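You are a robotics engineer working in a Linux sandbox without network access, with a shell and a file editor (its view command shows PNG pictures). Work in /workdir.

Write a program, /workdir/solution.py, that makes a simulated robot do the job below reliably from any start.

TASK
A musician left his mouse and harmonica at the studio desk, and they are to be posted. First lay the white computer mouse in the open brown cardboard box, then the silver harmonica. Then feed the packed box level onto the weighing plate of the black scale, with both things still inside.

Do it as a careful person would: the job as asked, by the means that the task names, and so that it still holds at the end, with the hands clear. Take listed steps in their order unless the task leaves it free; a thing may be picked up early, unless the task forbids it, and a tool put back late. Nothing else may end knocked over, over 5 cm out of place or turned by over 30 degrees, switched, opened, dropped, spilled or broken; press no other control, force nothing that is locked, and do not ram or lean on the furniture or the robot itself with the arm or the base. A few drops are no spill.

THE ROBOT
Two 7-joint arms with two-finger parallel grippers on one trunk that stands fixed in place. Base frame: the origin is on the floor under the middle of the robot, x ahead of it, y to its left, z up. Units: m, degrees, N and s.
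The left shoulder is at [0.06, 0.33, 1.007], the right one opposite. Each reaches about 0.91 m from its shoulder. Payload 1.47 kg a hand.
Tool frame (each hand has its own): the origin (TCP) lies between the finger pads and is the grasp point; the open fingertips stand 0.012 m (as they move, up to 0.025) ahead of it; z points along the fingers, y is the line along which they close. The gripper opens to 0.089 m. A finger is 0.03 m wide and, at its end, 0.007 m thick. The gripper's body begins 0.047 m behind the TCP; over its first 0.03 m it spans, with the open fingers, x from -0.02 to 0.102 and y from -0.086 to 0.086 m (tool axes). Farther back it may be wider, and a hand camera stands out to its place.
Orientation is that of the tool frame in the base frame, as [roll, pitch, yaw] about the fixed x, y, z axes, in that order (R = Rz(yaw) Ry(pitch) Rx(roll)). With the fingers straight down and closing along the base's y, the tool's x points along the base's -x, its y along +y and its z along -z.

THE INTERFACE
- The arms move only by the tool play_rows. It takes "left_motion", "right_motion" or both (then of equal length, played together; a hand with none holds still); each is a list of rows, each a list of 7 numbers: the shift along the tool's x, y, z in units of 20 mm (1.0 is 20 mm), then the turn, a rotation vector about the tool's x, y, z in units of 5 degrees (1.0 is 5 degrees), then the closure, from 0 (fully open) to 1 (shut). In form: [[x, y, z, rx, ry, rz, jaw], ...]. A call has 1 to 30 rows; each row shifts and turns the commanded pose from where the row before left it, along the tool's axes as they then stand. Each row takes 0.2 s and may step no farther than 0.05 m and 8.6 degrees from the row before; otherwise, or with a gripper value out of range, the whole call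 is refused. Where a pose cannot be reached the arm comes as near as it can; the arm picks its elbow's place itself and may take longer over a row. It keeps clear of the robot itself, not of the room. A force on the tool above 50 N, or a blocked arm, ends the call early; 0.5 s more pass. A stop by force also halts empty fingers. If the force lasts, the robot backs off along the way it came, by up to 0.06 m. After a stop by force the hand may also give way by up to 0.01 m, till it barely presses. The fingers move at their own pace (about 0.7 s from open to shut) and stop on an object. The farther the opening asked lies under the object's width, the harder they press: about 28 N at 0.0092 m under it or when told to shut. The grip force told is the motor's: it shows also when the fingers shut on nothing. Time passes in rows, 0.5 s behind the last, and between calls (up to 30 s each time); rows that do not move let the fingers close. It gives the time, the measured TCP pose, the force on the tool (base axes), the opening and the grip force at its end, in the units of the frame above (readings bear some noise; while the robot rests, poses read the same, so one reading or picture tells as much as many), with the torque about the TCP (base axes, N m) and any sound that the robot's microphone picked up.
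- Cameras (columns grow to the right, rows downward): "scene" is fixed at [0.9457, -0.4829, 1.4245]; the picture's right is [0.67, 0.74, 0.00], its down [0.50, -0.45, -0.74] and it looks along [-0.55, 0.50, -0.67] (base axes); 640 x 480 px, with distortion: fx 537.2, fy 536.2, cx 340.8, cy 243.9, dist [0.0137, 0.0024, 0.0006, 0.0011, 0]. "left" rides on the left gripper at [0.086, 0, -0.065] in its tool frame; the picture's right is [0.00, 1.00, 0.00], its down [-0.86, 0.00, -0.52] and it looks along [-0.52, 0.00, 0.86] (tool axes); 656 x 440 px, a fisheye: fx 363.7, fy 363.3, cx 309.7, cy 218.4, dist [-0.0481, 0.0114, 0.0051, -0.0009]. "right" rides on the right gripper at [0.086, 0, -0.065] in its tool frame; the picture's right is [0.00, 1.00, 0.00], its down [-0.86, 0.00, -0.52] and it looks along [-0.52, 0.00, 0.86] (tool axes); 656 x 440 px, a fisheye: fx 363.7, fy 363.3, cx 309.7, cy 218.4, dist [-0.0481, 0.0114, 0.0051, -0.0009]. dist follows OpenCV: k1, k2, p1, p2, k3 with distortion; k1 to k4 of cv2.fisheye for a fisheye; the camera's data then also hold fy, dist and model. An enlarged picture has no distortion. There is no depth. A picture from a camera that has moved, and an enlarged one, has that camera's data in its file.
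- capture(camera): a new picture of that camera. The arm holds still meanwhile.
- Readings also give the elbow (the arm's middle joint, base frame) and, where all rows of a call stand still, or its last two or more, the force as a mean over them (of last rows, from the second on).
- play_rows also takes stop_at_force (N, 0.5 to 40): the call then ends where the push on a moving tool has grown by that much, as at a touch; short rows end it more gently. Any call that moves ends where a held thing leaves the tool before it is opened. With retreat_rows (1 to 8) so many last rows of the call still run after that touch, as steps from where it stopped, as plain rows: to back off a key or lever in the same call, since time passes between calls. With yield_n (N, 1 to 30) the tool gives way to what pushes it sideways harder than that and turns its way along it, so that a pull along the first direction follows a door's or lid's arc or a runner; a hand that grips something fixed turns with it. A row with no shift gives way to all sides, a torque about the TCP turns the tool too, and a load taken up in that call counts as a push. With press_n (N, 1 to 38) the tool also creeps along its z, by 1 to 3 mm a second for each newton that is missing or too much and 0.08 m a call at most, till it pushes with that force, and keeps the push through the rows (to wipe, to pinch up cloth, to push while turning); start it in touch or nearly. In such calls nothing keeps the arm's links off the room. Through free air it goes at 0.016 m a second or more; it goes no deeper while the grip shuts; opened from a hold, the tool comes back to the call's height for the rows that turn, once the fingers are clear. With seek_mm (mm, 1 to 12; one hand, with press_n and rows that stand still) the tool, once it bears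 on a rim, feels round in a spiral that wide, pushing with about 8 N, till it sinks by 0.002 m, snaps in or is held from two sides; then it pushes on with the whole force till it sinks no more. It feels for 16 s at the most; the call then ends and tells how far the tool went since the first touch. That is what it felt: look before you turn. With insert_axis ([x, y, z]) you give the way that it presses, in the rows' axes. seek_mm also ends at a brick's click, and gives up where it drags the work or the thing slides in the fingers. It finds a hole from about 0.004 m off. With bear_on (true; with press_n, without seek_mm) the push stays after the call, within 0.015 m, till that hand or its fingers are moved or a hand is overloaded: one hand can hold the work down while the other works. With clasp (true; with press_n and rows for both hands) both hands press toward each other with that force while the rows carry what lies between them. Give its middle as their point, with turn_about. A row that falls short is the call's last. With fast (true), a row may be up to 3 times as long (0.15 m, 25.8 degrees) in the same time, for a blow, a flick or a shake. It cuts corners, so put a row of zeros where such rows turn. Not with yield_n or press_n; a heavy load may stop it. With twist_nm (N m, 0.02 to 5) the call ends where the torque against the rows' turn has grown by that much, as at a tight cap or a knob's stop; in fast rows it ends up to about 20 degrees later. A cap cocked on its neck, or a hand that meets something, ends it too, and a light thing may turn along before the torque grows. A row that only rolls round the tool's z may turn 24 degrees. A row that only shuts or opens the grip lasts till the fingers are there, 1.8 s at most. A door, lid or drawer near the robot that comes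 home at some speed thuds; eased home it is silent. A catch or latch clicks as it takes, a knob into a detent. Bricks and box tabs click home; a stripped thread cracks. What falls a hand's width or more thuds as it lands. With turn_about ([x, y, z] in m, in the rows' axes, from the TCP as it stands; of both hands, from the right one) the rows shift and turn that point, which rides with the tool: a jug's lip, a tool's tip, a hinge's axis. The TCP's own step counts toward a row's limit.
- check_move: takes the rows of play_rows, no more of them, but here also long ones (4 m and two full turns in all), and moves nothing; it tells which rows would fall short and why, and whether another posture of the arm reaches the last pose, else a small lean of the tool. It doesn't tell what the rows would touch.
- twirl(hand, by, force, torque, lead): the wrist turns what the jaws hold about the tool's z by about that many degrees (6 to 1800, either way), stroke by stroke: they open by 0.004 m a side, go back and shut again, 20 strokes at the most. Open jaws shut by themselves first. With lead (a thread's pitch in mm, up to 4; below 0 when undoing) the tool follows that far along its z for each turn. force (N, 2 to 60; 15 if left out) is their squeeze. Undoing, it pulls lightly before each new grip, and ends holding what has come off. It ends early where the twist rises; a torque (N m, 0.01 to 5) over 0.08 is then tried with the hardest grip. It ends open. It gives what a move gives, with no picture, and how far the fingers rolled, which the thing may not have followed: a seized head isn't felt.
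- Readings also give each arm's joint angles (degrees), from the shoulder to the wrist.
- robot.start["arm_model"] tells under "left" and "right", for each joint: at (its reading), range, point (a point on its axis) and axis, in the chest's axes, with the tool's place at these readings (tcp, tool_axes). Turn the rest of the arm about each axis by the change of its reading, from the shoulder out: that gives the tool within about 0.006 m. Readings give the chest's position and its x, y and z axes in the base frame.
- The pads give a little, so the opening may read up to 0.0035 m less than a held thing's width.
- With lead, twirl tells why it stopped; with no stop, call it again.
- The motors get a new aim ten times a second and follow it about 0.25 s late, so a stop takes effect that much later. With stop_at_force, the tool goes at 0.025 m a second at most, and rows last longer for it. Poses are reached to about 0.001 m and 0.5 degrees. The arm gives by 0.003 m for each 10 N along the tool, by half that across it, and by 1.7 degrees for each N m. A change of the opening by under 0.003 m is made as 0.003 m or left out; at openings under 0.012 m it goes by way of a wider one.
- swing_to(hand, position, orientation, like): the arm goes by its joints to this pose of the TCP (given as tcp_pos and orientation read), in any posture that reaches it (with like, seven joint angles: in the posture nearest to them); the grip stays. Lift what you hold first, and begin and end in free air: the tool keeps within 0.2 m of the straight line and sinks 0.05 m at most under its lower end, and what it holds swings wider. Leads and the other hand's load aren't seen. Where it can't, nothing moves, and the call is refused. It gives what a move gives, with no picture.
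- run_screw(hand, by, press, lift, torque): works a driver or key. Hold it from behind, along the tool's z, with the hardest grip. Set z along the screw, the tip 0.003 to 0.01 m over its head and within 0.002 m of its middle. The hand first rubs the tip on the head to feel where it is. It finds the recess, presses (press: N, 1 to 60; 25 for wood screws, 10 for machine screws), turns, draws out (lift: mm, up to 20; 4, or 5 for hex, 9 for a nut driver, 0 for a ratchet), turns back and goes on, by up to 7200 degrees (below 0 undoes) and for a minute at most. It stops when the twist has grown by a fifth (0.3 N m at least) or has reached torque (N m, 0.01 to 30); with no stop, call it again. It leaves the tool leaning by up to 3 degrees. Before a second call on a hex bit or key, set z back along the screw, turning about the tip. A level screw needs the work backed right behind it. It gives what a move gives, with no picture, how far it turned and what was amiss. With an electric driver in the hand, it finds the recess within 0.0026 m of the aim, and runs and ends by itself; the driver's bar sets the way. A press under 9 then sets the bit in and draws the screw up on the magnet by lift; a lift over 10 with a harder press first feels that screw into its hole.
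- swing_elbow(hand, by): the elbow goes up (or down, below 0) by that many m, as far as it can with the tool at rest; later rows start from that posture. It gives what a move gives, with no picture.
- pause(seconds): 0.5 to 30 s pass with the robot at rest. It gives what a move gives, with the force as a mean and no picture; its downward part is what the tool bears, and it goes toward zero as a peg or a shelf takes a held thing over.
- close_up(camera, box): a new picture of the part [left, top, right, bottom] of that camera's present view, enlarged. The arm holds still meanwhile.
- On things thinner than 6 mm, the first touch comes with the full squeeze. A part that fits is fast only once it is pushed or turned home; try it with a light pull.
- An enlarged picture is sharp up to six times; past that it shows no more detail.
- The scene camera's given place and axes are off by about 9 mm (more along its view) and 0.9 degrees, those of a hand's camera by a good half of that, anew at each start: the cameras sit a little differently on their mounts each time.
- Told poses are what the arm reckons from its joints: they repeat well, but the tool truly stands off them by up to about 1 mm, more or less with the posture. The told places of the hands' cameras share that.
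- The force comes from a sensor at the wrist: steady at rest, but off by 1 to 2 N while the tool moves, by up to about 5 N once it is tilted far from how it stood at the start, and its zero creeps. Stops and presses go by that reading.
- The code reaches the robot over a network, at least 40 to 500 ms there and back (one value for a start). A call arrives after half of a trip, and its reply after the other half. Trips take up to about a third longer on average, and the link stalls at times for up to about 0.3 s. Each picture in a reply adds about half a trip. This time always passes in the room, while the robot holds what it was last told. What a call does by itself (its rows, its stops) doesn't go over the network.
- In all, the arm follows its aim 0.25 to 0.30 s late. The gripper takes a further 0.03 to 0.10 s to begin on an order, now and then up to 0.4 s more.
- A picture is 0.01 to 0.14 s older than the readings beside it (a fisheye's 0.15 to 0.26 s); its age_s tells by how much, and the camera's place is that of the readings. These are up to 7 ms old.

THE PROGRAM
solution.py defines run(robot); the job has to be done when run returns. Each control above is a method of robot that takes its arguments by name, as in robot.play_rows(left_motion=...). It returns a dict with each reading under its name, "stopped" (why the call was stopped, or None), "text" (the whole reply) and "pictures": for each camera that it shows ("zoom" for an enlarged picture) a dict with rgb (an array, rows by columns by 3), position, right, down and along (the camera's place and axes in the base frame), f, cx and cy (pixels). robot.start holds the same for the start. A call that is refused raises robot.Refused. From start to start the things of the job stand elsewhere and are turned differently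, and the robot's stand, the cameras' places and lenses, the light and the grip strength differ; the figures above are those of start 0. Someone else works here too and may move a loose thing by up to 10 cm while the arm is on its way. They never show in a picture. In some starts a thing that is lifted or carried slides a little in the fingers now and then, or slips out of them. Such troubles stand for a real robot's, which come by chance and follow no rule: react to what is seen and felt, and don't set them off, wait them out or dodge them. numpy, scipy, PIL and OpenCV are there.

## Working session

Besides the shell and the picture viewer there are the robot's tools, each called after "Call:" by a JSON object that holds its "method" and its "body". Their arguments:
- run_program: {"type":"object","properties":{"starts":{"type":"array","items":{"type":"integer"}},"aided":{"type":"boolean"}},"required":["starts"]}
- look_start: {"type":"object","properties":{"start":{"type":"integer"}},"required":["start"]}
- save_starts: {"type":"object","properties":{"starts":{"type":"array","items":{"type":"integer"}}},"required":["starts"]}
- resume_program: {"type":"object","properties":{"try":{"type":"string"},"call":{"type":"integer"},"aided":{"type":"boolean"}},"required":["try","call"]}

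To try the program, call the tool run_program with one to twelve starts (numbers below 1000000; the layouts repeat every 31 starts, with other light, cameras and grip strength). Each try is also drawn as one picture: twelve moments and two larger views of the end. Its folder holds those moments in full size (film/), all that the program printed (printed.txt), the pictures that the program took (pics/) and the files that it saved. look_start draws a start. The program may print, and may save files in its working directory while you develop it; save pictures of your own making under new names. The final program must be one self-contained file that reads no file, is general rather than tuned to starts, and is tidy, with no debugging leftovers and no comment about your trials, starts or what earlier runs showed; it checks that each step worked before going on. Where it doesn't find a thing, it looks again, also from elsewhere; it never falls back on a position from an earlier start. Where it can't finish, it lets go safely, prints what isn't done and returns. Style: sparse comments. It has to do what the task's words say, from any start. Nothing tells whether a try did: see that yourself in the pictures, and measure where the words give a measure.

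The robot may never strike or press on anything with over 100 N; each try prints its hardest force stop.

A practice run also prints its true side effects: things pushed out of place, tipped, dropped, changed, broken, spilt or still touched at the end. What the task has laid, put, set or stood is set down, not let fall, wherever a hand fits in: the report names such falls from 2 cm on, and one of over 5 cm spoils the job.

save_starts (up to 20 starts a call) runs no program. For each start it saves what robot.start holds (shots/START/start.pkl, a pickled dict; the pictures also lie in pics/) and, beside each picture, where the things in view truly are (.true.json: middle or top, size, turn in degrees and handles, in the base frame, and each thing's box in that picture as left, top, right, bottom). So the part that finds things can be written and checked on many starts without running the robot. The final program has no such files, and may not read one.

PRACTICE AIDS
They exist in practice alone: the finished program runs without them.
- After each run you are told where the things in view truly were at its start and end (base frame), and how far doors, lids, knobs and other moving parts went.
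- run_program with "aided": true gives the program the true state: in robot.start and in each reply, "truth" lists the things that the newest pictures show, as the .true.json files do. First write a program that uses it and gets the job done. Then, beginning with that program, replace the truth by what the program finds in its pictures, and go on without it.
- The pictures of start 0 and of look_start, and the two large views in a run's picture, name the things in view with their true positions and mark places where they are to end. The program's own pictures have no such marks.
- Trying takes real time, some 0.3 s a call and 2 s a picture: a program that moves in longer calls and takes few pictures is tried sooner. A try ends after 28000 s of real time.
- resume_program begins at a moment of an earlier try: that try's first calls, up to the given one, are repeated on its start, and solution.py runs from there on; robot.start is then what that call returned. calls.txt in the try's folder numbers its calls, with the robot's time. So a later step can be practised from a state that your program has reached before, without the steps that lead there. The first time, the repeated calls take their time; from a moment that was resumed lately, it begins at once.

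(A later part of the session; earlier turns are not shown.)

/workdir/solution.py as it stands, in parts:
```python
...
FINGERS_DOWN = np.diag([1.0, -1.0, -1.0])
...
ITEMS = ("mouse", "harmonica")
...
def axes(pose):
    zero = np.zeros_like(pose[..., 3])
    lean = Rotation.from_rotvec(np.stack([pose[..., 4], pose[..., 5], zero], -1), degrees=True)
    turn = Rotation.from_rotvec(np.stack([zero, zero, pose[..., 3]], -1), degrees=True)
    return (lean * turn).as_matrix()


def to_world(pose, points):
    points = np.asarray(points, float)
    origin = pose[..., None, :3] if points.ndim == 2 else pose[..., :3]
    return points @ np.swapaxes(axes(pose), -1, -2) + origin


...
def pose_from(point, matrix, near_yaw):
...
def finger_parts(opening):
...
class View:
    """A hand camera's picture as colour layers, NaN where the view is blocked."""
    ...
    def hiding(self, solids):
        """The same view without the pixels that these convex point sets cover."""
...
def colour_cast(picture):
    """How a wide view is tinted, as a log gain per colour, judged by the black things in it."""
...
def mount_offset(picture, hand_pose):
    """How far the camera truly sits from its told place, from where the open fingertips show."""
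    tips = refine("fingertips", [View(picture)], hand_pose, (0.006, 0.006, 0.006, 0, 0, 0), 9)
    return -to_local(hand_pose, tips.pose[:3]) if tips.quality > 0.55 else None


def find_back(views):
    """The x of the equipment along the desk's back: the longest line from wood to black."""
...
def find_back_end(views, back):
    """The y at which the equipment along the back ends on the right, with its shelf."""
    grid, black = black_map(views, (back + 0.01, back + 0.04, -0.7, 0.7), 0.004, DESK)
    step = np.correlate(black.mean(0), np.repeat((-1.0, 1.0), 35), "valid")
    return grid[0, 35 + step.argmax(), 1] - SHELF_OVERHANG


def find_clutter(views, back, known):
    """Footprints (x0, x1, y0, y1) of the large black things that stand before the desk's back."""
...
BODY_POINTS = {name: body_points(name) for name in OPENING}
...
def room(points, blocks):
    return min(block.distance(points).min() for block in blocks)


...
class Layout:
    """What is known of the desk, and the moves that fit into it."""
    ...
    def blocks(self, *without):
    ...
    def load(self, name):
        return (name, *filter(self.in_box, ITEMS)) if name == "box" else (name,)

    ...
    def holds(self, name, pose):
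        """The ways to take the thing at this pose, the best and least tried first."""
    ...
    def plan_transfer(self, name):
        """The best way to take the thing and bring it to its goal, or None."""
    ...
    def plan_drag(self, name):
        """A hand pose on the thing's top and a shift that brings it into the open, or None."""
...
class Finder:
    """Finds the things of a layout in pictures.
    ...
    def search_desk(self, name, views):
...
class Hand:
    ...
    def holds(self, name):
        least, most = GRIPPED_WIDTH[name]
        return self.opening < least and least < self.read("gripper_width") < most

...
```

Call:
{"method": "run_program", "body": {"starts": [100,101,102,103,104,105,106,107,108,109,110,111]}}

```text
start 100: the program ran to its end; ended at 158 s after 80 calls; force stops 0; side effects: none; picture: runs/019_start100/film.png
truly, at the start (base frame, m): computer mouse middle [0.515, 0.225, 0.776], turned -78.0 degrees; mailing box top [0.465, 0.009, 0.763], turned 123.0 degrees; harmonica middle [0.687, -0.208, 0.769], turned 63.0 degrees; mailing box middle [0.465, 0.009, 0.78], turned 123.0 degrees; kitchen scale pan top [0.518, -0.3, 0.778], turned -90.0 degrees; round mouse pad middle [0.537, 0.235, 0.761], turned -90.0 degrees; kitchen scale middle [0.5, -0.3, 0.769], turned -90.0 degrees; small video monitor middle [0.667, 0.102, 0.838], turned -92.0 degrees; kitchen scale tare button middle [0.414, -0.355, 0.779], slid to -0.0 (shut 0.0, open 0.002); computer power button middle [0.764, -0.156, 0.844], slid to -0.0 (shut 0.0, open 0.003); first red patch lead plug middle [0.66, -0.373, 0.766], turned -1.0 degrees; computer record button middle [0.764, -0.156, 0.797], slid to -0.0 (shut 0.0, open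 0.003)
truly, at the end (base frame, m): computer mouse middle [0.522, -0.272, 0.794], turned -91.0 degrees; mailing box top [0.516, -0.3, 0.781], turned 90.0 degrees; harmonica middle [0.517, -0.347, 0.79], turned -1.0 degrees; mailing box middle [0.516, -0.3, 0.798], turned 90.0 degrees; kitchen scale pan top [0.518, -0.3, 0.778], turned -90.0 degrees; kitchen scale middle [0.5, -0.3, 0.769], turned -90.0 degrees; round mouse pad middle [0.537, 0.235, 0.761], turned -90.0 degrees; kitchen scale tare button middle [0.414, -0.355, 0.779], slid to -0.0 (shut 0.0, open 0.002); small video monitor middle [0.667, 0.102, 0.838], turned -92.0 degrees; computer power button middle [0.764, -0.156, 0.844], slid to -0.0 (shut 0.0, open 0.003)
truly, parts that move: kitchen scale tare button slides from 0 (shut) to 2 (open) mm: -0 at the start, -0 to -0 on the way, -0 at the end; computer power button slides from 0 (shut) to 3 (open) mm: -0 at the start, -0 to -0 on the way, -0 at the end; computer record button slides from 0 (shut) to 3 (open) mm: -0 at the start, -0 to -0 on the way, -0 at the end; modeller power button slides from 0 (shut) to 3 (open) mm: -0 at the start, -0 to -0 on the way, -0 at the end; modeller level knob turns from 0 (shut) to 270 (open) degrees: 135 at the start, 135 to 135 on the way, 135 at the end; modeller treble knob turns from 0 (shut) to 270 (open) degrees: 135 at the start, 135 to 135 on the way, 135 at the end; modeller bass knob turns from 0 (shut) to 270 (open) degrees: 135 at the start, 135 to 135 on the way, 135 at the end; modeller store button slides from 0 (shut) to 3 (open) mm: -0 at the start, -0 to -0 on the way, -0 at the end
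Done.

start 101: the program ran to its end; ended at 171 s after 81 calls; force stops 0; side effects: none; picture: runs/019_start101/film.png
truly, at the start (base frame, m): computer mouse middle [0.565, 0.225, 0.776], turned -78.0 degrees; mailing box top [0.528, -0.074, 0.763], turned -34.0 degrees; harmonica middle [0.736, -0.274, 0.769], turned -178.0 degrees; mailing box middle [0.528, -0.074, 0.78], turned -34.0 degrees; kitchen scale pan top [0.568, -0.3, 0.778], turned -90.0 degrees; computer keyboard middle [0.588, 0.562, 0.765], turned -87.0 degrees; kitchen scale tare button middle [0.464, -0.355, 0.779], slid to -0.0 (shut 0.0, open 0.002); kitchen scale middle [0.55, -0.3, 0.769], turned -90.0 degrees; modeller preset dial middle [0.809, 0.559, 0.833], turned to 0.0 degrees (shut 0.0, open 160.0); modeller store button middle [0.814, 0.492, 0.839], slid to -0.0 (shut 0.0, open 0.003); midi keyboard tray middle [0.641, 0.623, 0.64], slid to 0.0 (shut 0.0, open 0.22); modeller drive knob middle [0.809, 0.477, 0.789], turned to 135.0 degrees (shut 0.0, open 270.0); modeller bass knob middle [0.809, 0.445, 0.789], turned to 135.0 degrees (shut 0.0, open 270.0); modeller treble knob middle [0.809, 0.413, 0.789], turned to 135.0 degrees (shut 0.0, open 270.0); curved screen middle [0.945, 0.457, 1.101], turned -90.0 degrees; modeller level knob middle [0.809, 0.381, 0.789], turned to 135.0 degrees (shut 0.0, open 270.0)
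truly, at the end (base frame, m): computer mouse middle [0.57, -0.275, 0.794], turned -89.0 degrees; mailing box top [0.567, -0.301, 0.781], turned -91.0 degrees; harmonica middle [0.568, -0.344, 0.79], turned 178.0 degrees; mailing box middle [0.567, -0.301, 0.798], turned -91.0 degrees; kitchen scale pan top [0.568, -0.3, 0.778], turned -90.0 degrees; round mouse pad middle [0.587, 0.235, 0.761], turned -90.0 degrees; kitchen scale middle [0.55, -0.3, 0.769], turned -90.0 degrees; small video monitor middle [0.717, 0.102, 0.838], turned -92.0 degrees; kitchen scale tare button middle [0.464, -0.355, 0.779], slid to -0.0 (shut 0.0, open 0.002); computer power button middle [0.814, -0.156, 0.844], slid to -0.0 (shut 0.0, open 0.003)
truly, parts that move: kitchen scale tare button slides from 0 (shut) to 2 (open) mm: -0 at the start, -0 to -0 on the way, -0 at the end; modeller preset dial turns from 0 (shut) to 160 (open) degrees: 0 at the start, 0 to 0 on the way, 0 at the end; modeller store button slides from 0 (shut) to 3 (open) mm: -0 at the start, -0 to -0 on the way, -0 at the end; midi keyboard tray slides from 0 (shut) to 220 (open) mm: 0 at the start, 0 to 0 on the way, 0 at the end; modeller drive knob turns from 0 (shut) to 270 (open) degrees: 135 at the start, 135 to 135 on the way, 135 at the end; modeller bass knob turns from 0 (shut) to 270 (open) degrees: 135 at the start, 135 to 135 on the way, 135 at the end; modeller treble knob turns from 0 (shut) to 270 (open) degrees: 135 at the start, 135 to 135 on the way, 135 at the end; modeller level knob turns from 0 (shut) to 270 (open) degrees: 135 at the start, 135 to 135 on the way, 135 at the end
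Done.

start 102: the program ran to its end; ended at 210 s after 99 calls; force stops 0; side effects: none; picture: runs/019_start102/film.png
truly, at the start (base frame, m): computer mouse middle [0.515, 0.175, 0.776], turned -78.0 degrees; mailing box top [0.463, -0.045, 0.763], turned -43.0 degrees; harmonica middle [0.681, -0.167, 0.769], turned 135.0 degrees; mailing box middle [0.463, -0.045, 0.78], turned -43.0 degrees; kitchen scale pan top [0.518, -0.35, 0.778], turned -90.0 degrees; kitchen scale middle [0.5, -0.35, 0.769], turned -90.0 degrees; kitchen scale tare button middle [0.414, -0.405, 0.779], slid to -0.0 (shut 0.0, open 0.002); small video monitor middle [0.667, 0.052, 0.838], turned -92.0 degrees; round mouse pad middle [0.537, 0.185, 0.761], turned -90.0 degrees; computer power button middle [0.764, -0.206, 0.844], slid to -0.0 (shut 0.0, open 0.003); computer record button middle [0.764, -0.206, 0.797], slid to -0.0 (shut 0.0, open 0.003); first red patch lead plug middle [0.66, -0.423, 0.766], turned -1.0 degrees; first blue patch lead plug middle [0.73, -0.433, 0.766], turned -1.0 degrees
truly, at the end (base frame, m): computer mouse middle [0.524, -0.33, 0.794], turned -90.0 degrees; mailing box top [0.521, -0.356, 0.781], turned -91.0 degrees; harmonica middle [0.523, -0.399, 0.79], turned -1.0 degrees; mailing box middle [0.521, -0.356, 0.798], turned -91.0 degrees; kitchen scale pan top [0.518, -0.35, 0.778], turned -90.0 degrees; round mouse pad middle [0.537, 0.185, 0.761], turned -90.0 degrees; small video monitor middle [0.667, 0.052, 0.838], turned -92.0 degrees; kitchen scale middle [0.5, -0.35, 0.769], turned -90.0 degrees; kitchen scale tare button middle [0.414, -0.405, 0.779], slid to -0.0 (shut 0.0, open 0.002); computer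 power button middle [0.764, -0.206, 0.844], slid to -0.0 (shut 0.0, open 0.003); curved screen middle [0.895, 0.407, 1.101], turned -90.0 degrees
truly, parts that move: kitchen scale tare button slides from 0 (shut) to 2 (open) mm: -0 at the start, -0 to -0 on the way, -0 at the end; computer power button slides from 0 (shut) to 3 (open) mm: -0 at the start, -0 to -0 on the way, -0 at the end; computer record button slides from 0 (shut) to 3 (open) mm: -0 at the start, -0 to -0 on the way, -0 at the end; modeller level knob turns from 0 (shut) to 270 (open) degrees: 135 at the start, 135 to 135 on the way, 135 at the end; modeller treble knob turns from 0 (shut) to 270 (open) degrees: 135 at the start, 135 to 135 on the way, 135 at the end; modeller bass knob turns from 0 (shut) to 270 (open) degrees: 135 at the start, 135 to 135 on the way, 135 at the end; modeller store button slides from 0 (shut) to 3 (open) mm: -0 at the start, -0 to -0 on the way, -0 at the end; modeller drive knob turns from 0 (shut) to 270 (open) degrees: 135 at the start, 135 to 135 on the way, 135 at the end
Done.

start 103: the program ran to its end; ended at 156 s after 79 calls; force stops 0; side effects: none; picture: runs/019_start103/film.png
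truly, at the start (base frame, m): computer mouse middle [0.515, 0.225, 0.776], turned -78.0 degrees; mailing box top [0.499, 0.008, 0.763], turned -96.0 degrees; harmonica middle [0.672, -0.237, 0.769], turned -18.0 degrees; mailing box middle [0.499, 0.008, 0.78], turned -96.0 degrees; kitchen scale pan top [0.518, -0.3, 0.778], turned -90.0 degrees; round mouse pad middle [0.537, 0.235, 0.761], turned -90.0 degrees; small video monitor middle [0.667, 0.102, 0.838], turned -92.0 degrees; kitchen scale middle [0.5, -0.3, 0.769], turned -90.0 degrees; kitchen scale tare button middle [0.414, -0.355, 0.779], slid to -0.0 (shut 0.0, open 0.002); modeller power button middle [0.764, 0.342, 0.799], slid to -0.0 (shut 0.0, open 0.003); modeller level knob middle [0.759, 0.381, 0.789], turned to 135.0 degrees (shut 0.0, open 270.0); modeller treble knob middle [0.759, 0.413, 0.789], turned to 135.0 degrees (shut 0.0, open 270.0); modeller bass knob middle [0.759, 0.445, 0.789], turned to 135.0 degrees (shut 0.0, open 270.0); curved screen middle [0.895, 0.457, 1.101], turned -90.0 degrees; modeller store button middle [0.764, 0.492, 0.839], slid to -0.0 (shut 0.0, open 0.003); computer power button middle [0.764, -0.156, 0.844], slid to -0.0 (shut 0.0, open 0.003)
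truly, at the end (base frame, m): computer mouse middle [0.517, -0.278, 0.794], turned -92.0 degrees; mailing box top [0.518, -0.304, 0.781], turned -90.0 degrees; harmonica middle [0.518, -0.349, 0.79], turned 1.0 degrees; mailing box middle [0.518, -0.304, 0.798], turned -90.0 degrees; kitchen scale pan top [0.518, -0.3, 0.778], turned -90.0 degrees; round mouse pad middle [0.537, 0.235, 0.761], turned -90.0 degrees; kitchen scale middle [0.5, -0.3, 0.769], turned -90.0 degrees; small video monitor middle [0.667, 0.102, 0.838], turned -92.0 degrees; kitchen scale tare button middle [0.414, -0.355, 0.779], slid to -0.0 (shut 0.0, open 0.002); computer power button middle [0.764, -0.156, 0.844], slid to -0.0 (shut 0.0, open 0.003)
truly, parts that move: kitchen scale tare button slides from 0 (shut) to 2 (open) mm: -0 at the start, -0 to -0 on the way, -0 at the end; modeller power button slides from 0 (shut) to 3 (open) mm: -0 at the start, -0 to -0 on the way, -0 at the end; modeller level knob turns from 0 (shut) to 270 (open) degrees: 135 at the start, 135 to 135 on the way, 135 at the end; modeller treble knob turns from 0 (shut) to 270 (open) degrees: 135 at the start, 135 to 135 on the way, 135 at the end; modeller bass knob turns from 0 (shut) to 270 (open) degrees: 135 at the start, 135 to 135 on the way, 135 at the end; modeller store button slides from 0 (shut) to 3 (open) mm: -0 at the start, -0 to -0 on the way, -0 at the end; computer power button slides from 0 (shut) to 3 (open) mm: -0 at the start, -0 to -0 on the way, -0 at the end; computer record button slides from 0 (shut) to 3 (open) mm: -0 at the start, -0 to -0 on the way, -0 at the end
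Done.

start 104: the program ran to its end; ended at 248 s after 116 calls; force stops 0; side effects: none; picture: runs/019_start104/film.png
truly, at the start (base frame, m): computer mouse middle [0.565, 0.225, 0.776], turned -78.0 degrees; mailing box top [0.534, -0.071, 0.763], turned 153.0 degrees; harmonica middle [0.728, -0.279, 0.769], turned -173.0 degrees; mailing box middle [0.534, -0.071, 0.78], turned 153.0 degrees; kitchen scale pan top [0.568, -0.3, 0.778], turned -90.0 degrees; round mouse pad middle [0.587, 0.235, 0.761], turned -90.0 degrees; small video monitor middle [0.717, 0.102, 0.838], turned -92.0 degrees; kitchen scale tare button middle [0.464, -0.355, 0.779], slid to -0.0 (shut 0.0, open 0.002); kitchen scale middle [0.55, -0.3, 0.769], turned -90.0 degrees
truly, at the end (base frame, m): computer mouse middle [0.563, -0.27, 0.794], turned -90.0 degrees; mailing box top [0.566, -0.302, 0.781], turned 89.0 degrees; harmonica middle [0.569, -0.345, 0.79], turned 180.0 degrees; mailing box middle [0.566, -0.302, 0.798], turned 89.0 degrees; kitchen scale pan top [0.568, -0.3, 0.778], turned -90.0 degrees; round mouse pad middle [0.587, 0.235, 0.761], turned -90.0 degrees; kitchen scale middle [0.55, -0.3, 0.769], turned -90.0 degrees; small video monitor middle [0.717, 0.102, 0.838], turned -92.0 degrees; kitchen scale tare button middle [0.464, -0.355, 0.779], slid to -0.0 (shut 0.0, open 0.002); computer power button middle [0.814, -0.156, 0.844], slid to -0.0 (shut 0.0, open 0.003)
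truly, parts that move: kitchen scale tare button slides from 0 (shut) to 2 (open) mm: -0 at the start, -0 to -0 on the way, -0 at the end; computer power button slides from 0 (shut) to 3 (open) mm: -0 at the start, -0 to -0 on the way, -0 at the end; modeller level knob turns from 0 (shut) to 270 (open) degrees: 135 at the start, 135 to 135 on the way, 135 at the end; modeller treble knob turns from 0 (shut) to 270 (open) degrees: 135 at the start, 135 to 135 on the way, 135 at the end; modeller bass knob turns from 0 (shut) to 270 (open) degrees: 135 at the start, 135 to 135 on the way, 135 at the end; modeller store button slides from 0 (shut) to 3 (open) mm: -0 at the start, -0 to -0 on the way, -0 at the end; modeller drive knob turns from 0 (shut) to 270 (open) degrees: 135 at the start, 135 to 135 on the way, 135 at the end; modeller preset dial turns from 0 (shut) to 160 (open) degrees: 0 at the start, 0 to 0 on the way, 0 at the end
Looking again: the mouse slipped out of the fingers.
Looking again: the harmonica slipped out of the fingers.
Done.

start 105: the program ran to its end; ended at 214 s after 99 calls; force stops 0; side effects: none; picture: runs/019_start105/film.png
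truly, at the start (base frame, m): computer mouse middle [0.565, 0.225, 0.776], turned -78.0 degrees; mailing box top [0.565, -0.083, 0.763], turned 86.0 degrees; harmonica middle [0.705, -0.054, 0.769], turned -21.0 degrees; mailing box middle [0.565, -0.083, 0.78], turned 86.0 degrees; kitchen scale pan top [0.568, -0.3, 0.778], turned -90.0 degrees; round mouse pad middle [0.587, 0.235, 0.761], turned -90.0 degrees; small video monitor middle [0.717, 0.102, 0.838], turned -92.0 degrees; kitchen scale tare button middle [0.464, -0.355, 0.779], slid to -0.0 (shut 0.0, open 0.002); kitchen scale middle [0.55, -0.3, 0.769], turned -90.0 degrees
truly, at the end (base frame, m): computer mouse middle [0.569, -0.272, 0.794], turned -90.0 degrees; mailing box top [0.566, -0.297, 0.781], turned 90.0 degrees; harmonica middle [0.568, -0.342, 0.79], turned 0.0 degrees; mailing box middle [0.566, -0.297, 0.798], turned 90.0 degrees; kitchen scale pan top [0.568, -0.3, 0.778], turned -90.0 degrees; round mouse pad middle [0.587, 0.235, 0.761], turned -90.0 degrees; kitchen scale middle [0.55, -0.3, 0.769], turned -90.0 degrees; small video monitor middle [0.717, 0.102, 0.838], turned -92.0 degrees; kitchen scale tare button middle [0.464, -0.355, 0.779], slid to -0.0 (shut 0.0, open 0.002); computer power button middle [0.814, -0.156, 0.844], slid to -0.0 (shut 0.0, open 0.003)
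truly, parts that move: kitchen scale tare button slides from 0 (shut) to 2 (open) mm: -0 at the start, -0 to -0 on the way, -0 at the end; computer power button slides from 0 (shut) to 3 (open) mm: -0 at the start, -0 to -0 on the way, -0 at the end; modeller power button slides from 0 (shut) to 3 (open) mm: -0 at the start, -0 to -0 on the way, -0 at the end; modeller level knob turns from 0 (shut) to 270 (open) degrees: 135 at the start, 135 to 135 on the way, 135 at the end; modeller treble knob turns from 0 (shut) to 270 (open) degrees: 135 at the start, 135 to 135 on the way, 135 at the end; modeller bass knob turns from 0 (shut) to 270 (open) degrees: 135 at the start, 135 to 135 on the way, 135 at the end; modeller store button slides from 0 (shut) to 3 (open) mm: -0 at the start, -0 to -0 on the way, -0 at the end; modeller drive knob turns from 0 (shut) to 270 (open) degrees: 135 at the start, 135 to 135 on the way, 135 at the end
Done.

start 106: the program ran to its end; ended at 175 s after 80 calls; force stops 0; side effects: none; picture: runs/019_start106/film.png
truly, at the start (base frame, m): computer mouse middle [0.565, 0.225, 0.776], turned -78.0 degrees; mailing box top [0.498, -0.002, 0.763], turned 74.0 degrees; harmonica middle [0.735, -0.154, 0.769], turned 77.0 degrees; mailing box middle [0.498, -0.002, 0.78], turned 74.0 degrees; kitchen scale pan top [0.568, -0.3, 0.778], turned -90.0 degrees; kitchen scale middle [0.55, -0.3, 0.769], turned -90.0 degrees; kitchen scale tare button middle [0.464, -0.355, 0.779], slid to -0.0 (shut 0.0, open 0.002); computer power button middle [0.814, -0.156, 0.844], slid to -0.0 (shut 0.0, open 0.003); first red patch lead plug middle [0.71, -0.373, 0.766], turned -1.0 degrees; round mouse pad middle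 [0.587, 0.235, 0.761], turned -90.0 degrees; computer record button middle [0.814, -0.156, 0.797], slid to -0.0 (shut 0.0, open 0.003); first blue patch lead plug middle [0.78, -0.383, 0.766], turned -1.0 degrees; small video monitor middle [0.717, 0.102, 0.838], turned -92.0 degrees; red patch lead middle [0.73, -0.54, 0.764]
truly, at the end (base frame, m): computer mouse middle [0.571, -0.278, 0.794], turned -89.0 degrees; mailing box top [0.567, -0.302, 0.781], turned 90.0 degrees; harmonica middle [0.566, -0.347, 0.79], turned 179.0 degrees; mailing box middle [0.567, -0.302, 0.798], turned 90.0 degrees; kitchen scale pan top [0.568, -0.3, 0.778], turned -90.0 degrees; round mouse pad middle [0.587, 0.235, 0.761], turned -90.0 degrees; kitchen scale middle [0.55, -0.3, 0.769], turned -90.0 degrees; small video monitor middle [0.717, 0.102, 0.838], turned -92.0 degrees; kitchen scale tare button middle [0.464, -0.355, 0.779], slid to -0.0 (shut 0.0, open 0.002); computer power button middle [0.814, -0.156, 0.844], slid to -0.0 (shut 0.0, open 0.003)
truly, parts that move: kitchen scale tare button slides from 0 (shut) to 2 (open) mm: -0 at the start, -0 to -0 on the way, -0 at the end; computer power button slides from 0 (shut) to 3 (open) mm: -0 at the start, -0 to -0 on the way, -0 at the end; computer record button slides from 0 (shut) to 3 (open) mm: -0 at the start, -0 to -0 on the way, -0 at the end; modeller power button slides from 0 (shut) to 3 (open) mm: -0 at the start, -0 to -0 on the way, -0 at the end; modeller level knob turns from 0 (shut) to 270 (open) degrees: 135 at the start, 135 to 135 on the way, 135 at the end; modeller treble knob turns from 0 (shut) to 270 (open) degrees: 135 at the start, 135 to 135 on the way, 135 at the end; modeller bass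 knob turns from 0 (shut) to 270 (open) degrees: 135 at the start, 135 to 135 on the way, 135 at the end; modeller store button slides from 0 (shut) to 3 (open) mm: -0 at the start, -0 to -0 on the way, -0 at the end
Done.

start 107: the program ran to its end; ended at 158 s after 80 calls; force stops 0; side effects: none; picture: runs/019_start107/film.png
truly, at the start (base frame, m): computer mouse middle [0.565, 0.275, 0.776], turned -78.0 degrees; mailing box top [0.504, 0.029, 0.763], turned -12.0 degrees; harmonica middle [0.673, -0.011, 0.769], turned -32.0 degrees; mailing box middle [0.504, 0.029, 0.78], turned -12.0 degrees; kitchen scale pan top [0.568, -0.25, 0.778], turned -90.0 degrees; round mouse pad middle [0.587, 0.285, 0.761], turned -90.0 degrees; small video monitor middle [0.717, 0.152, 0.838], turned -92.0 degrees; kitchen scale tare button middle [0.464, -0.305, 0.779], slid to -0.0 (shut 0.0, open 0.002); kitchen scale middle [0.55, -0.25, 0.769], turned -90.0 degrees
truly, at the end (base frame, m): computer mouse middle [0.566, -0.279, 0.794], turned 90.0 degrees; mailing box top [0.567, -0.25, 0.781], turned 90.0 degrees; harmonica middle [0.568, -0.205, 0.79], turned -2.0 degrees; mailing box middle [0.567, -0.25, 0.798], turned 90.0 degrees; kitchen scale pan top [0.568, -0.25, 0.778], turned -90.0 degrees; kitchen scale middle [0.55, -0.25, 0.769], turned -90.0 degrees; kitchen scale tare button middle [0.464, -0.305, 0.779], slid to -0.0 (shut 0.0, open 0.002); small video monitor middle [0.717, 0.152, 0.838], turned -92.0 degrees; round mouse pad middle [0.587, 0.285, 0.761], turned -90.0 degrees; computer power button middle [0.814, -0.106, 0.844], slid to -0.0 (shut 0.0, open 0.003); first red patch lead plug middle [0.71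, -0.323, 0.766], turned -1.0 degrees
truly, parts that move: kitchen scale tare button slides from 0 (shut) to 2 (open) mm: -0 at the start, -0 to -0 on the way, -0 at the end; computer power button slides from 0 (shut) to 3 (open) mm: -0 at the start, -0 to -0 on the way, -0 at the end; modeller level knob turns from 0 (shut) to 270 (open) degrees: 135 at the start, 135 to 135 on the way, 135 at the end; modeller treble knob turns from 0 (shut) to 270 (open) degrees: 135 at the start, 135 to 135 on the way, 135 at the end; modeller bass knob turns from 0 (shut) to 270 (open) degrees: 135 at the start, 135 to 135 on the way, 135 at the end; modeller store button slides from 0 (shut) to 3 (open) mm: -0 at the start, -0 to -0 on the way, -0 at the end; modeller drive knob turns from 0 (shut) to 270 (open) degrees: 135 at the start, 135 to 135 on the way, 135 at the end; modeller preset dial turns from 0 (shut) to 160 (open) degrees: 0 at the start, 0 to 0 on the way, 0 at the end
Done.

start 108: the program ran to its end; ended at 209 s after 104 calls; force stops 0; side effects: none; picture: runs/019_start108/film.png
truly, at the start (base frame, m): computer mouse middle [0.565, 0.175, 0.776], turned -78.0 degrees; mailing box top [0.558, -0.045, 0.763], turned 91.0 degrees; harmonica middle [0.755, -0.325, 0.769], turned -62.0 degrees; mailing box middle [0.558, -0.045, 0.78], turned 91.0 degrees; kitchen scale pan top [0.568, -0.35, 0.778], turned -90.0 degrees; kitchen scale tare button middle [0.464, -0.405, 0.779], slid to -0.0 (shut 0.0, open 0.002); round mouse pad middle [0.587, 0.185, 0.761], turned -90.0 degrees; kitchen scale middle [0.55, -0.35, 0.769], turned -90.0 degrees; small video monitor middle [0.717, 0.052, 0.838], turned -92.0 degrees
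truly, at the end (base frame, m): computer mouse middle [0.56, -0.017, 0.776], turned -88.0 degrees; mailing box top [0.558, -0.045, 0.763], turned 91.0 degrees; harmonica middle [0.836, -0.337, 0.769], turned -61.0 degrees; mailing box middle [0.558, -0.045, 0.78], turned 91.0 degrees; kitchen scale pan top [0.568, -0.35, 0.778], turned -90.0 degrees; round mouse pad middle [0.587, 0.185, 0.761], turned -90.0 degrees; kitchen scale middle [0.55, -0.35, 0.769], turned -90.0 degrees; small video monitor middle [0.717, 0.052, 0.838], turned -92.0 degrees; kitchen scale tare button middle [0.464, -0.405, 0.779], slid to -0.0 (shut 0.0, open 0.002); computer power button middle [0.814, -0.206, 0.844], slid to -0.0 (shut 0.0, open 0.003)
truly, parts that move: kitchen scale tare button slides from 0 (shut) to 2 (open) mm: -0 at the start, -0 to -0 on the way, -0 at the end; computer power button slides from 0 (shut) to 3 (open) mm: -0 at the start, -0 to -0 on the way, -0 at the end; modeller power button slides from 0 (shut) to 3 (open) mm: -0 at the start, -0 to -0 on the way, -0 at the end; modeller level knob turns from 0 (shut) to 270 (open) degrees: 135 at the start, 135 to 135 on the way, 135 at the end; modeller treble knob turns from 0 (shut) to 270 (open) degrees: 135 at the start, 135 to 135 on the way, 135 at the end; modeller bass knob turns from 0 (shut) to 270 (open) degrees: 135 at the start, 135 to 135 on the way, 135 at the end; modeller store button slides from 0 (shut) to 3 (open) mm: -0 at the start, -0 to -0 on the way, -0 at the end; modeller drive knob turns from 0 (shut) to 270 (open) degrees: 135 at the start, 135 to 135 on the way, 135 at the end
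Looking again: the harmonica does not seem to be between the fingers.
Looking again: there is no way to get at the harmonica.
Looking again: there is no way to get at the harmonica.
Looking again: there is no way to get at the harmonica.
Looking again: there is no way to get at the harmonica.
Looking again: there is no way to get at the harmonica.
Looking again: there is no way to get at the harmonica.
Looking again: there is no way to get at the harmonica.
Looking again: there is no way to get at the harmonica.
Looking again: there is no way to get at the harmonica.
Looking again: there is no way to get at the harmonica.
Looking again: there is no way to get at the harmonica.
Looking again: there is no way to get at the harmonica.
Looking again: there is no way to get at the harmonica.
Looking again: there is no way to get at the harmonica.
Not done: lay the harmonica in the box; set the packed box on the scale

start 109: the program ran to its end; ended at 195 s after 98 calls; force stops 0; side effects: none; picture: runs/019_start109/film.png
truly, at the start (base frame, m): computer mouse middle [0.565, 0.275, 0.776], turned -78.0 degrees; mailing box top [0.527, 0.05, 0.763], turned 160.0 degrees; harmonica middle [0.762, -0.136, 0.769], turned 46.0 degrees; mailing box middle [0.527, 0.05, 0.78], turned 160.0 degrees; kitchen scale pan top [0.568, -0.25, 0.778], turned -90.0 degrees; round mouse pad middle [0.587, 0.285, 0.761], turned -90.0 degrees; small video monitor middle [0.717, 0.152, 0.838], turned -92.0 degrees; modeller power button middle [0.814, 0.392, 0.799], slid to -0.0 (shut 0.0, open 0.003); kitchen scale tare button middle [0.464, -0.305, 0.779], slid to -0.0 (shut 0.0, open 0.002); kitchen scale middle [0.55, -0.25, 0.769], turned -90.0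 degrees; modeller level knob middle [0.809, 0.431, 0.789], turned to 135.0 degrees (shut 0.0, open 270.0); modeller treble knob middle [0.809, 0.463, 0.789], turned to 135.0 degrees (shut 0.0, open 270.0); modeller bass knob middle [0.809, 0.495, 0.789], turned to 135.0 degrees (shut 0.0, open 270.0); modeller store button middle [0.814, 0.542, 0.839], slid to -0.0 (shut 0.0, open 0.003); pen cup middle [0.95, 0.115, 0.94], turned -90.0 degrees; curved screen middle [0.945, 0.507, 1.101], turned -90.0 degrees
truly, at the end (base frame, m): computer mouse middle [0.568, -0.224, 0.794], turned -90.0 degrees; mailing box top [0.561, -0.251, 0.781], turned 90.0 degrees; harmonica middle [0.558, -0.297, 0.79], turned -2.0 degrees; mailing box middle [0.561, -0.251, 0.798], turned 90.0 degrees; kitchen scale pan top [0.568, -0.25, 0.778], turned -90.0 degrees; kitchen scale middle [0.55, -0.25, 0.769], turned -90.0 degrees; kitchen scale tare button middle [0.464, -0.305, 0.779], slid to -0.0 (shut 0.0, open 0.002); small video monitor middle [0.717, 0.152, 0.838], turned -92.0 degrees; round mouse pad middle [0.587, 0.285, 0.761], turned -90.0 degrees; computer power button middle [0.814, -0.106, 0.844], slid to -0.0 (shut 0.0, open 0.003)
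truly, parts that move: modeller power button slides from 0 (shut) to 3 (open) mm: -0 at the start, -0 to -0 on the way, -0 at the end; kitchen scale tare button slides from 0 (shut) to 2 (open) mm: -0 at the start, -0 to -0 on the way, -0 at the end; modeller level knob turns from 0 (shut) to 270 (open) degrees: 135 at the start, 135 to 135 on the way, 135 at the end; modeller treble knob turns from 0 (shut) to 270 (open) degrees: 135 at the start, 135 to 135 on the way, 135 at the end; modeller bass knob turns from 0 (shut) to 270 (open) degrees: 135 at the start, 135 to 135 on the way, 135 at the end; modeller store button slides from 0 (shut) to 3 (open) mm: -0 at the start, -0 to -0 on the way, -0 at the end; computer power button slides from 0 (shut) to 3 (open) mm: -0 at the start, -0 to -0 on the way, -0 at the end; modeller drive knob turns from 0 (shut) to 270 (open) degrees: 135 at the start, 135 to 135 on the way, 135 at the end
Looking again: the mouse slipped out of the fingers.
Done.

start 110: the program ran to its end; ended at 294 s after 113 calls; force stops 0; side effects: none; picture: runs/019_start110/film.png
truly, at the start (base frame, m): computer mouse middle [0.565, 0.275, 0.776], turned -78.0 degrees; mailing box top [0.539, -0.018, 0.763], turned -119.0 degrees; harmonica middle [0.78, -0.145, 0.769], turned 57.0 degrees; mailing box middle [0.539, -0.018, 0.78], turned -119.0 degrees; kitchen scale pan top [0.568, -0.25, 0.778], turned -90.0 degrees; kitchen scale tare button middle [0.464, -0.305, 0.779], slid to -0.0 (shut 0.0, open 0.002); kitchen scale middle [0.55, -0.25, 0.769], turned -90.0 degrees; round mouse pad middle [0.587, 0.285, 0.761], turned -90.0 degrees; small video monitor middle [0.717, 0.152, 0.838], turned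 -92.0 degrees; first red patch lead plug middle [0.71, -0.323, 0.766], turned -1.0 degrees
truly, at the end (base frame, m): computer mouse middle [0.57, -0.218, 0.794], turned -90.0 degrees; mailing box top [0.567, -0.249, 0.781], turned -90.0 degrees; harmonica middle [0.565, -0.291, 0.79], turned 180.0 degrees; mailing box middle [0.567, -0.249, 0.798], turned -90.0 degrees; kitchen scale pan top [0.568, -0.25, 0.778], turned -90.0 degrees; kitchen scale middle [0.55, -0.25, 0.769], turned -90.0 degrees; kitchen scale tare button middle [0.464, -0.305, 0.779], slid to -0.0 (shut 0.0, open 0.002); small video monitor middle [0.717, 0.152, 0.838], turned -92.0 degrees; round mouse pad middle [0.587, 0.285, 0.761], turned -90.0 degrees; computer power button middle [0.814, -0.106, 0.844], slid to -0.0 (shut 0.0, open 0.003); first red patch lead plug middle [0.71, -0.323, 0.766], turned -1.0 degrees
truly, parts that move: kitchen scale tare button slides from 0 (shut) to 2 (open) mm: -0 at the start, -0 to -0 on the way, -0 at the end; computer power button slides from 0 (shut) to 3 (open) mm: -0 at the start, -0 to -0 on the way, -0 at the end; modeller level knob turns from 0 (shut) to 270 (open) degrees: 135 at the start, 135 to 135 on the way, 135 at the end; modeller treble knob turns from 0 (shut) to 270 (open) degrees: 135 at the start, 135 to 135 on the way, 135 at the end; modeller bass knob turns from 0 (shut) to 270 (open) degrees: 135 at the start, 135 to 135 on the way, 135 at the end; modeller store button slides from 0 (shut) to 3 (open) mm: -0 at the start, -0 to -0 on the way, -0 at the end; modeller drive knob turns from 0 (shut) to 270 (open) degrees: 135 at the start, 135 to 135 on the way, 135 at the end; modeller preset dial turns from 0 (shut) to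 160 (open) degrees: 0 at the start, 0 to 0 on the way, 0 at the end
Looking again: the fingers missed the harmonica.
Done.

start 111: the program ran to its end; ended at 172 s after 81 calls; force stops 0; side effects: none; picture: runs/019_start111/film.png
truly, at the start (base frame, m): computer mouse middle [0.565, 0.225, 0.776], turned -78.0 degrees; mailing box top [0.509, -0.086, 0.763], turned -12.0 degrees; harmonica middle [0.753, -0.161, 0.769], turned -168.0 degrees; mailing box middle [0.509, -0.086, 0.78], turned -12.0 degrees; kitchen scale pan top [0.568, -0.3, 0.778], turned -90.0 degrees; kitchen scale tare button middle [0.464, -0.355, 0.779], slid to -0.0 (shut 0.0, open 0.002); kitchen scale middle [0.55, -0.3, 0.769], turned -90.0 degrees; small video monitor middle [0.717, 0.102, 0.838], turned -92.0 degrees; round mouse pad middle [0.587, 0.235, 0.761], turned -90.0 degrees; first red patch lead plug middle [0.71, -0.373, 0.766], turned -1.0 degrees; computer power button middle [0.814, -0.156, 0.844], slid to -0.0 (shut 0.0, open 0.003); computer record button middle [0.814, -0.156, 0.797], slid to -0.0 (shut 0.0, open 0.003); first blue patch lead plug middle [0.78, -0.383, 0.766], turned -1.0 degrees
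truly, at the end (base frame, m): computer mouse middle [0.569, -0.27, 0.794], turned -90.0 degrees; mailing box top [0.569, -0.297, 0.781], turned -90.0 degrees; harmonica middle [0.571, -0.344, 0.79], turned -180.0 degrees; mailing box middle [0.569, -0.297, 0.798], turned -90.0 degrees; kitchen scale pan top [0.568, -0.3, 0.778], turned -90.0 degrees; round mouse pad middle [0.587, 0.235, 0.761], turned -90.0 degrees; kitchen scale middle [0.55, -0.3, 0.769], turned -90.0 degrees; small video monitor middle [0.717, 0.102, 0.838], turned -92.0 degrees; kitchen scale tare button middle [0.464, -0.355, 0.779], slid to -0.0 (shut 0.0, open 0.002); computer power button middle [0.814, -0.156, 0.844], slid to -0.0 (shut 0.0, open 0.003)
truly, parts that move: kitchen scale tare button slides from 0 (shut) to 2 (open) mm: -0 at the start, -0 to -0 on the way, -0 at the end; computer power button slides from 0 (shut) to 3 (open) mm: -0 at the start, -0 to -0 on the way, -0 at the end; computer record button slides from 0 (shut) to 3 (open) mm: -0 at the start, -0 to -0 on the way, -0 at the end; modeller power button slides from 0 (shut) to 3 (open) mm: -0 at the start, -0 to -0 on the way, -0 at the end; modeller level knob turns from 0 (shut) to 270 (open) degrees: 135 at the start, 135 to 135 on the way, 135 at the end; modeller treble knob turns from 0 (shut) to 270 (open) degrees: 135 at the start, 135 to 135 on the way, 135 at the end; modeller bass knob turns from 0 (shut) to 270 (open) degrees: 135 at the start, 135 to 135 on the way, 135 at the end; modeller store button slides from 0 (shut) to 3 (open) mm: -0 at the start, -0 to -0 on the way, -0 at the end
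Done.
```

View /workdir/runs/019_start108/film.png

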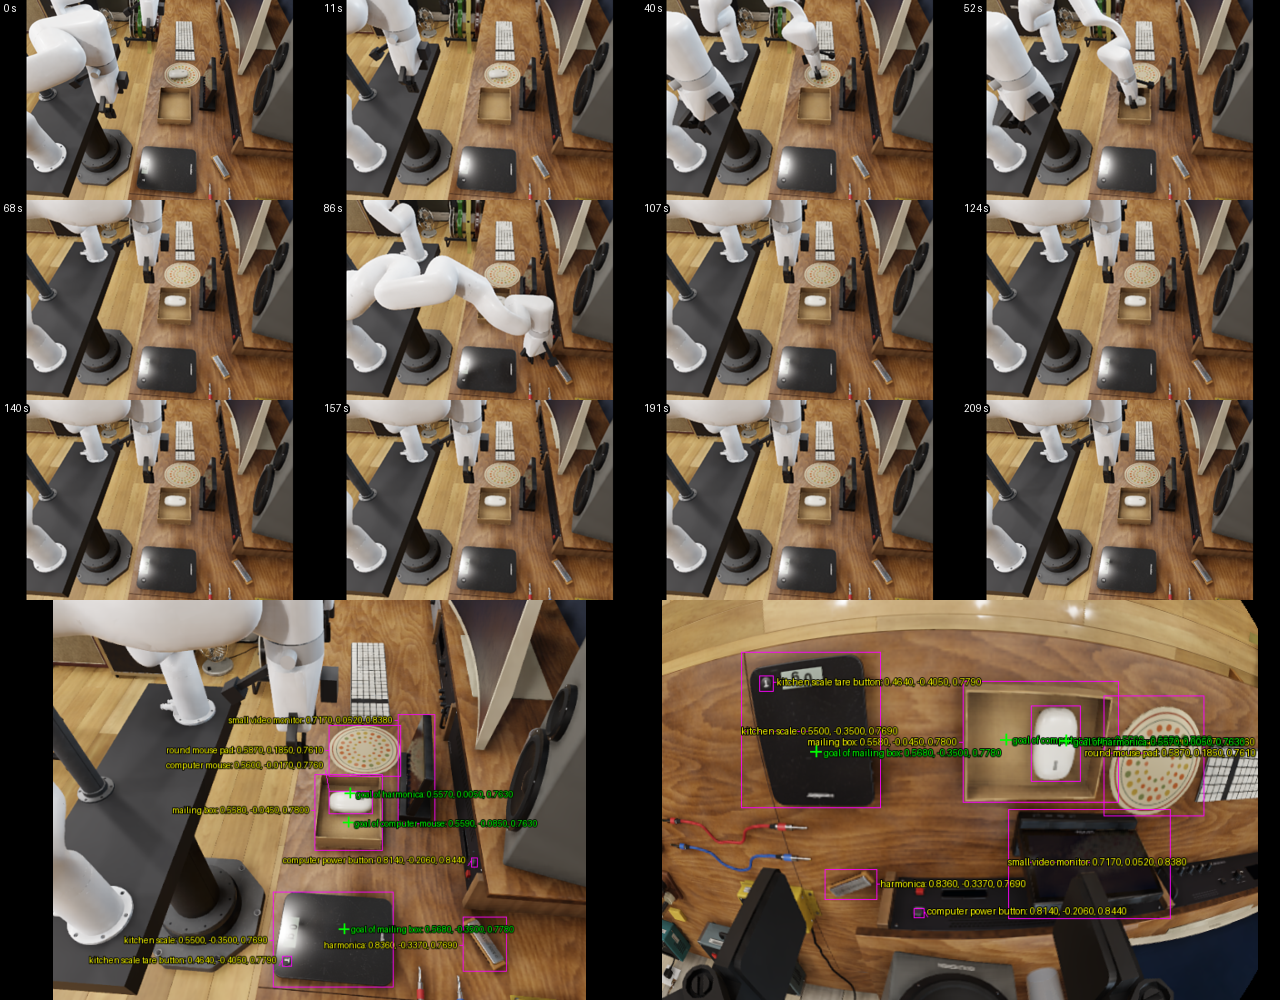

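```bash
cd /workdir && ls runs/019_start108 runs/019_start108/pics | head -60; sed -n 28,62p runs/019_start108/calls.txt | cut -c1-200; cat src/y_log.py; cat t28.py
```

```text
runs/019_start108:
calls.txt
film
film.png
pics
printed.txt
solution.py

runs/019_start108/pics:
000_left.json
000_left.png
000_right.json
000_right.png
000_scene.json
000_scene.png
003_left.json
003_left.png
005_left.json
005_left.png
009_right.json
009_right.png
011_right.json
011_right.png
016_right.json
016_right.png
018_left.json
018_left.png
025_left.json
025_left.png
029_left.json
029_left.png
032_left.json
032_left.png
042_left.json
042_left.png
044_right.json
044_right.png
052_right.json
052_right.png
056_right.json
056_right.png
063_right.json
063_right.png
065_left.json
065_left.png
068_right.json
068_right.png
070_left.json
070_left.png
073_right.json
073_right.png
075_left.json
075_left.png
078_right.json
078_right.png
080_left.json
080_left.png
083_right.json
083_right.png
085_left.json
28 46.1 s play_rows
29 51.1 s play_rows
30 52.1 s play_rows
31 54.0 s play_rows
32 59.6 s play_rows
33 60.7 s play_rows
34 60.8 s capture
35 63.3 s play_rows
36 63.5 s capture
37 68.4 s play_rows
38 72.6 s play_rows
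39 77.5 s play_rows
40 79.5 s play_rows
41 80.8 s play_rows
42 80.9 s capture
43 82.2 s play_rows
44 85.6 s play_rows
45 85.7 s capture
46 87.8 s play_rows
47 92.1 s play_rows
48 96.1 s play_rows
49 97.4 s play_rows
50 97.5 s capture
51 100.0 s play_rows
52 100.1 s capture
53 107.3 s play_rows
54 107.4 s capture
55 108.8 s play_rows
56 108.9 s capture
57 115.5 s play_rows
58 115.7 s capture
59 117.0 s play_rows
60 117.1 s capture
61 124.0 s play_rows
62 124.1 s capture


import pickle, time
NM={'mouse':('computer mouse',90),'harmonica':('harmonica',0),'box':('mailing box',0),'scale':('kitchen scale',90)}
class Spy:
    def __init__(s,r):
        s.r=r;s.start=r.start;s.Refused=r.Refused;s.T={};s.note(r.start);s.n=0
    def note(s,a):
        tr=a.get('truth') or []
        if isinstance(tr,dict): tr=tr.get('things',[])
        s.fresh=set()
        for t in tr:
            k=t['name']+('_top' if 'top' in t else '');s.T[k]=t;s.fresh.add(k)
        return a
    def __getattr__(s,k):
        return lambda **kw: s.note(getattr(s.r,k)(**kw))
SPY=[None]
def tp(n):
    t=SPY[0].T[NM[n][0]];return pose_at((*t['centre'][:2],t['foot_top_z'][0]),t['yaw']+NM[n][1])
_view_of=Hand.view_of
def view_of(self,picture,pose):
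    v=_view_of(self,picture,pose);s=SPY[0];f=sys._getframe(2);tags=[]
    while f and len(tags)<4: tags.append(f.f_code.co_name);f=f.f_back
    p={k:x for k,x in picture.items() if k!='rgb'};p['png']=cv2.imencode('.png',np.asarray(picture['rgb']))[1]
    pickle.dump(dict(pic=p,side=self.side,pose=pose,width=self.read('gripper_width'),truth=dict(s.T),fresh=set(s.fresh),tags=tags,mount=self.mount,t=self.readings['time_s']),open('look%03d.pkl'%s.n,'wb'));s.n+=1
    return v
Hand.view_of=view_of
_play=Hand.play
def play(self,poses,**o):
    r=_play(self,poses,**o);p=self.pose
    open('moves.txt','a').write('%.1f %s %s n%d -> %s miss %s w%.4f F%s J%s %s\n'%(self.readings['time_s'],self.side[0],sys._getframe(2).f_code.co_name,len(poses)-1,np.round(p,3).tolist(),np.round((p-poses[-1])*[1e3,1e3,1e3,1,1,1],1).tolist(),self.read('gripper_width'),self.read('ft_force'),np.round(self.read('joint angles')).tolist(),r or ''))
    return r
Hand.play=play
import sys
def log(*a): open('moves.txt','a').write('# '+' '.join(map(str,a))+'\n')
_search=Finder.search
def search(self,name,views,area,models):
    r=_search(self,name,views,area,models);e=''
    if NM[name][0] in SPY[0].T:
        t=tp(name);e='ERR %s %.0f'%(np.round((r.pose-t)[:3]*1e3).astype(int).tolist(),wrap(r.pose[3]-t[3],180))
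    log('search',name,sys._getframe(2).f_code.co_name,'look',SPY[0].n-1,np.round(r.pose,3).tolist(),'q%.2f seen%.2f'%(r.quality,r.seen),e);return r
Finder.search=search
_run=run
def run(robot):
    SPY[0]=Spy(robot);t=time.process_time();_run(SPY[0]);print('cpu %.0f looks %d'%(time.process_time()-t,SPY[0].n))
exec(open('t3.py').read().split("if __name__=='__main__':\n  print")[0])
import sys
def cases():
    rng=np.random.default_rng(1)
    for s in range(31):
        for k in range(14):
            L=lay(s);sc=L.things['scale'];a=rng.uniform(0,6.283);r=rng.uniform(.05,.1)
            h=shifted(L.things['harmonica'],(r*np.cos(a),r*np.sin(a),0))
            P=to_world(h,BODY_POINTS['harmonica'])
            true=[Block(pose_at((L.back+.5,sc[1]+.08+1,DESK)),1,2,.1),Block(L.things['scale'],*SIZE['scale']),Block(L.things['box'],*SIZE['box']),L.fixtures()[-1],
              Block(pose_at((sc[0]+.16,sc[1]-.173,DESK)),.012,.26,.012),Block(pose_at((sc[0]+.23,sc[1]-.183,DESK)),.012,.26,.012),Block(pose_at((sc[0]+.35,sc[1]-.13,DESK)),.1,.09,.05)]
            if room(P,true)<0.008: continue
            L.things['harmonica']=h
            L.back_end=sc[1]+0.034
            yield s,k,L
def go(L):
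    out=[]
    P=L.plan_transfer('mouse');L.things['mouse']=compose(P.end,inverse(P.hold.grip))
    n='harmonica'
    for k in range(3):
        if L.plan_transfer(n): return 'ok'+'D'*k
        d=L.plan_drag(n)
        if not d: return 'FAIL'
        L.things[n]=shifted(L.things[n],d[2])
    return 'FAIL3'
if __name__=='__main__':
    par=int(sys.argv[1]);C=Counter()
    for i,(s,k,L) in enumerate(cases()):
        if i%2!=par: continue
        h=L.things['harmonica'].copy();r=go(L);C[r]+=1
        if r[0]=='F': print(s,k,r,'h %.3f %.3f %4.0f'%(h[0]-L.back,h[1]-L.things['scale'][1],wrap(h[3],180)),'abs %.3f %.3f'%tuple(h[:2]))
    print(C)
```

```bash
cd /workdir && cat t3.py | head -40; cat runs/019_start108/pics/063_right.json | head -c 900; echo; ls runs/019_start108/film
```

```text
import time,sys
exec(open('t1.py').read().split("if __name__")[0]+open('src/c_plan.py').read())
def lay(s):
    T=cam.truth(s);L=Layout();L.things={n:tp(T,n) for n in NM};dx=T['kitchen scale']['centre'][0]-.55
    L.back=.818+dx;m=dict(centre=[.717+dx,.402+T['kitchen scale']['centre'][1]],yaw=-92);L.clutter=[(m["centre"][0]-.048,L.back,m["centre"][1]-.11,m["centre"][1]+.11)]
    return L
def sim(L,out):
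    for n in ('mouse','harmonica','box'):
        for k in range(3):
            t=time.time();P=h=L.plan_transfer(n)
            if h: break
            d=L.plan_drag(n) if n!='box' else None
            if not d: out.append(f'{n[0]} FAIL');return False
            out.append(f'DRAG {n[0]} {d[0][0]} {(d[2][:2]*100).round().tolist()} lean{tilt(d[1]):.0f} {time.time()-t:.1f}s');L.things[n]=shifted(L.things[n],d[2])
        else: out.append('FAIL3');return False
        h=P.hold;st=unwound(h.side,compose(L.things[n],h.grip));end=P.end;r=P.route;c=0
        out.append(f'{n[0]}:{h.side[0]} u{h.grip[0]*1000:.0f} l{h.grip[4]:.0f},{h.grip[5]:.0f} c{h.cost:.1f} d{end[3]-st[3]:.0f} z{(r[0][2]-st[2])*1000:.0f} {time.time()-t:.1f}s')
        L.things[n]=compose(end,inverse(h.grip))
    return True
if __name__=='__main__':
  print(len(SHUT_HAND),{k:len(v) for k,v in GRIPS.items()})
  for s in range(31):
    out=[];sim(lay(s),out);print(s,' | '.join(out))
{"position": [0.3991, -0.1699, 1.1847], "right": [0.0009, 1.0, -0.0017], "down": [0.8563, 0.0002, 0.5164], "along": [0.5164, -0.0019, -0.8563], "f": 363.7, "cx": 309.7, "cy": 218.4, "fy": 363.3, "dist": [-0.0481, 0.0114, 0.0051, -0.0009], "model": "fisheye", "age_s": 0.22}
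00_0s.png
01_11s.png
02_40s.png
03_52s.png
04_68s.png
05_86s.png
06_107s.png
07_124s.png
08_140s.png
09_157s.png
10_191s.png
11_209s.png
```

```bash
cd /workdir && cat > t41.py <<'E'
import json,sys,pickle
from PIL import Image
from solution import *
def pic(run,name):
    p=json.load(open(f'runs/{run}/pics/{name}.json'));p['rgb']=np.array(Image.open(f'runs/{run}/pics/{name}.png').convert('RGB'));return p
def view(run,name):
    p=pic(run,name);R=np.array([p['right'],p['down'],p['along']])
    # tool pose from camera
    cam=np.array([[0,1,0],[-.8563,0,-.5164],[-.5164,0,.8563]]);tool=R.T@cam
    pos=np.array(p['position'])-tool@[.086,0,-.065];pose=pose_from(pos,tool@FINGERS_DOWN,0)
    m=mount_offset(p,pose);m=np.zeros(3) if m is None else m
    return View(p,axes(pose)@m,colour_cast(p)).hiding([to_world(pose,q) for q in finger_parts(.0888)])
if __name__=='__main__':
    run='019_start108';V=[view(run,n) for n in ('063_right','065_left')]
    L=Layout();F=Finder(L);L.back,_=find_back(V);L.back_end=find_back_end(V,L.back)
    for n in ('box','scale'): L.things[n]=F.search_desk(n,V).pose
    L.clutter=find_clutter(V,L.back,dict(L.things))
    for n in ITEMS:
        s=F.search_desk(n,V);L.things[n]=s.pose;print(n,s)
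    print(L.back,L.back_end,L.clutter)
    pickle.dump((L.back,L.back_end,L.clutter,L.things),open('v/l108.pkl','wb'))
    n='harmonica';print(room(to_world(L.things[n],BODY_POINTS[n]),L.blocks(n)),len(L.holds(n,L.things[n])),L.plan_transfer(n),L.plan_drag(n))
E
python3 t41.py
```

```text
mouse Sighting(pose=array([ 0.55770052, -0.01691434,  0.763     ,  2.46125457,  0.        ,
        0.        ]), score=np.float64(0.9800238609313965), seen=np.float64(1.0))
harmonica Sighting(pose=array([  0.83550548,  -0.34532075,   0.76      , 117.34074584,
         0.        ,   0.        ]), score=np.float64(0.883690595626831), seen=np.float64(1.0))
0.8220000000000004 -0.3399999999999996 [(np.float64(0.6740000000000006), np.float64(0.8220000000000004), np.float64(-0.05999999999999939), np.float64(0.1600000000000008))]
-0.022190404410045383 0 None None
```

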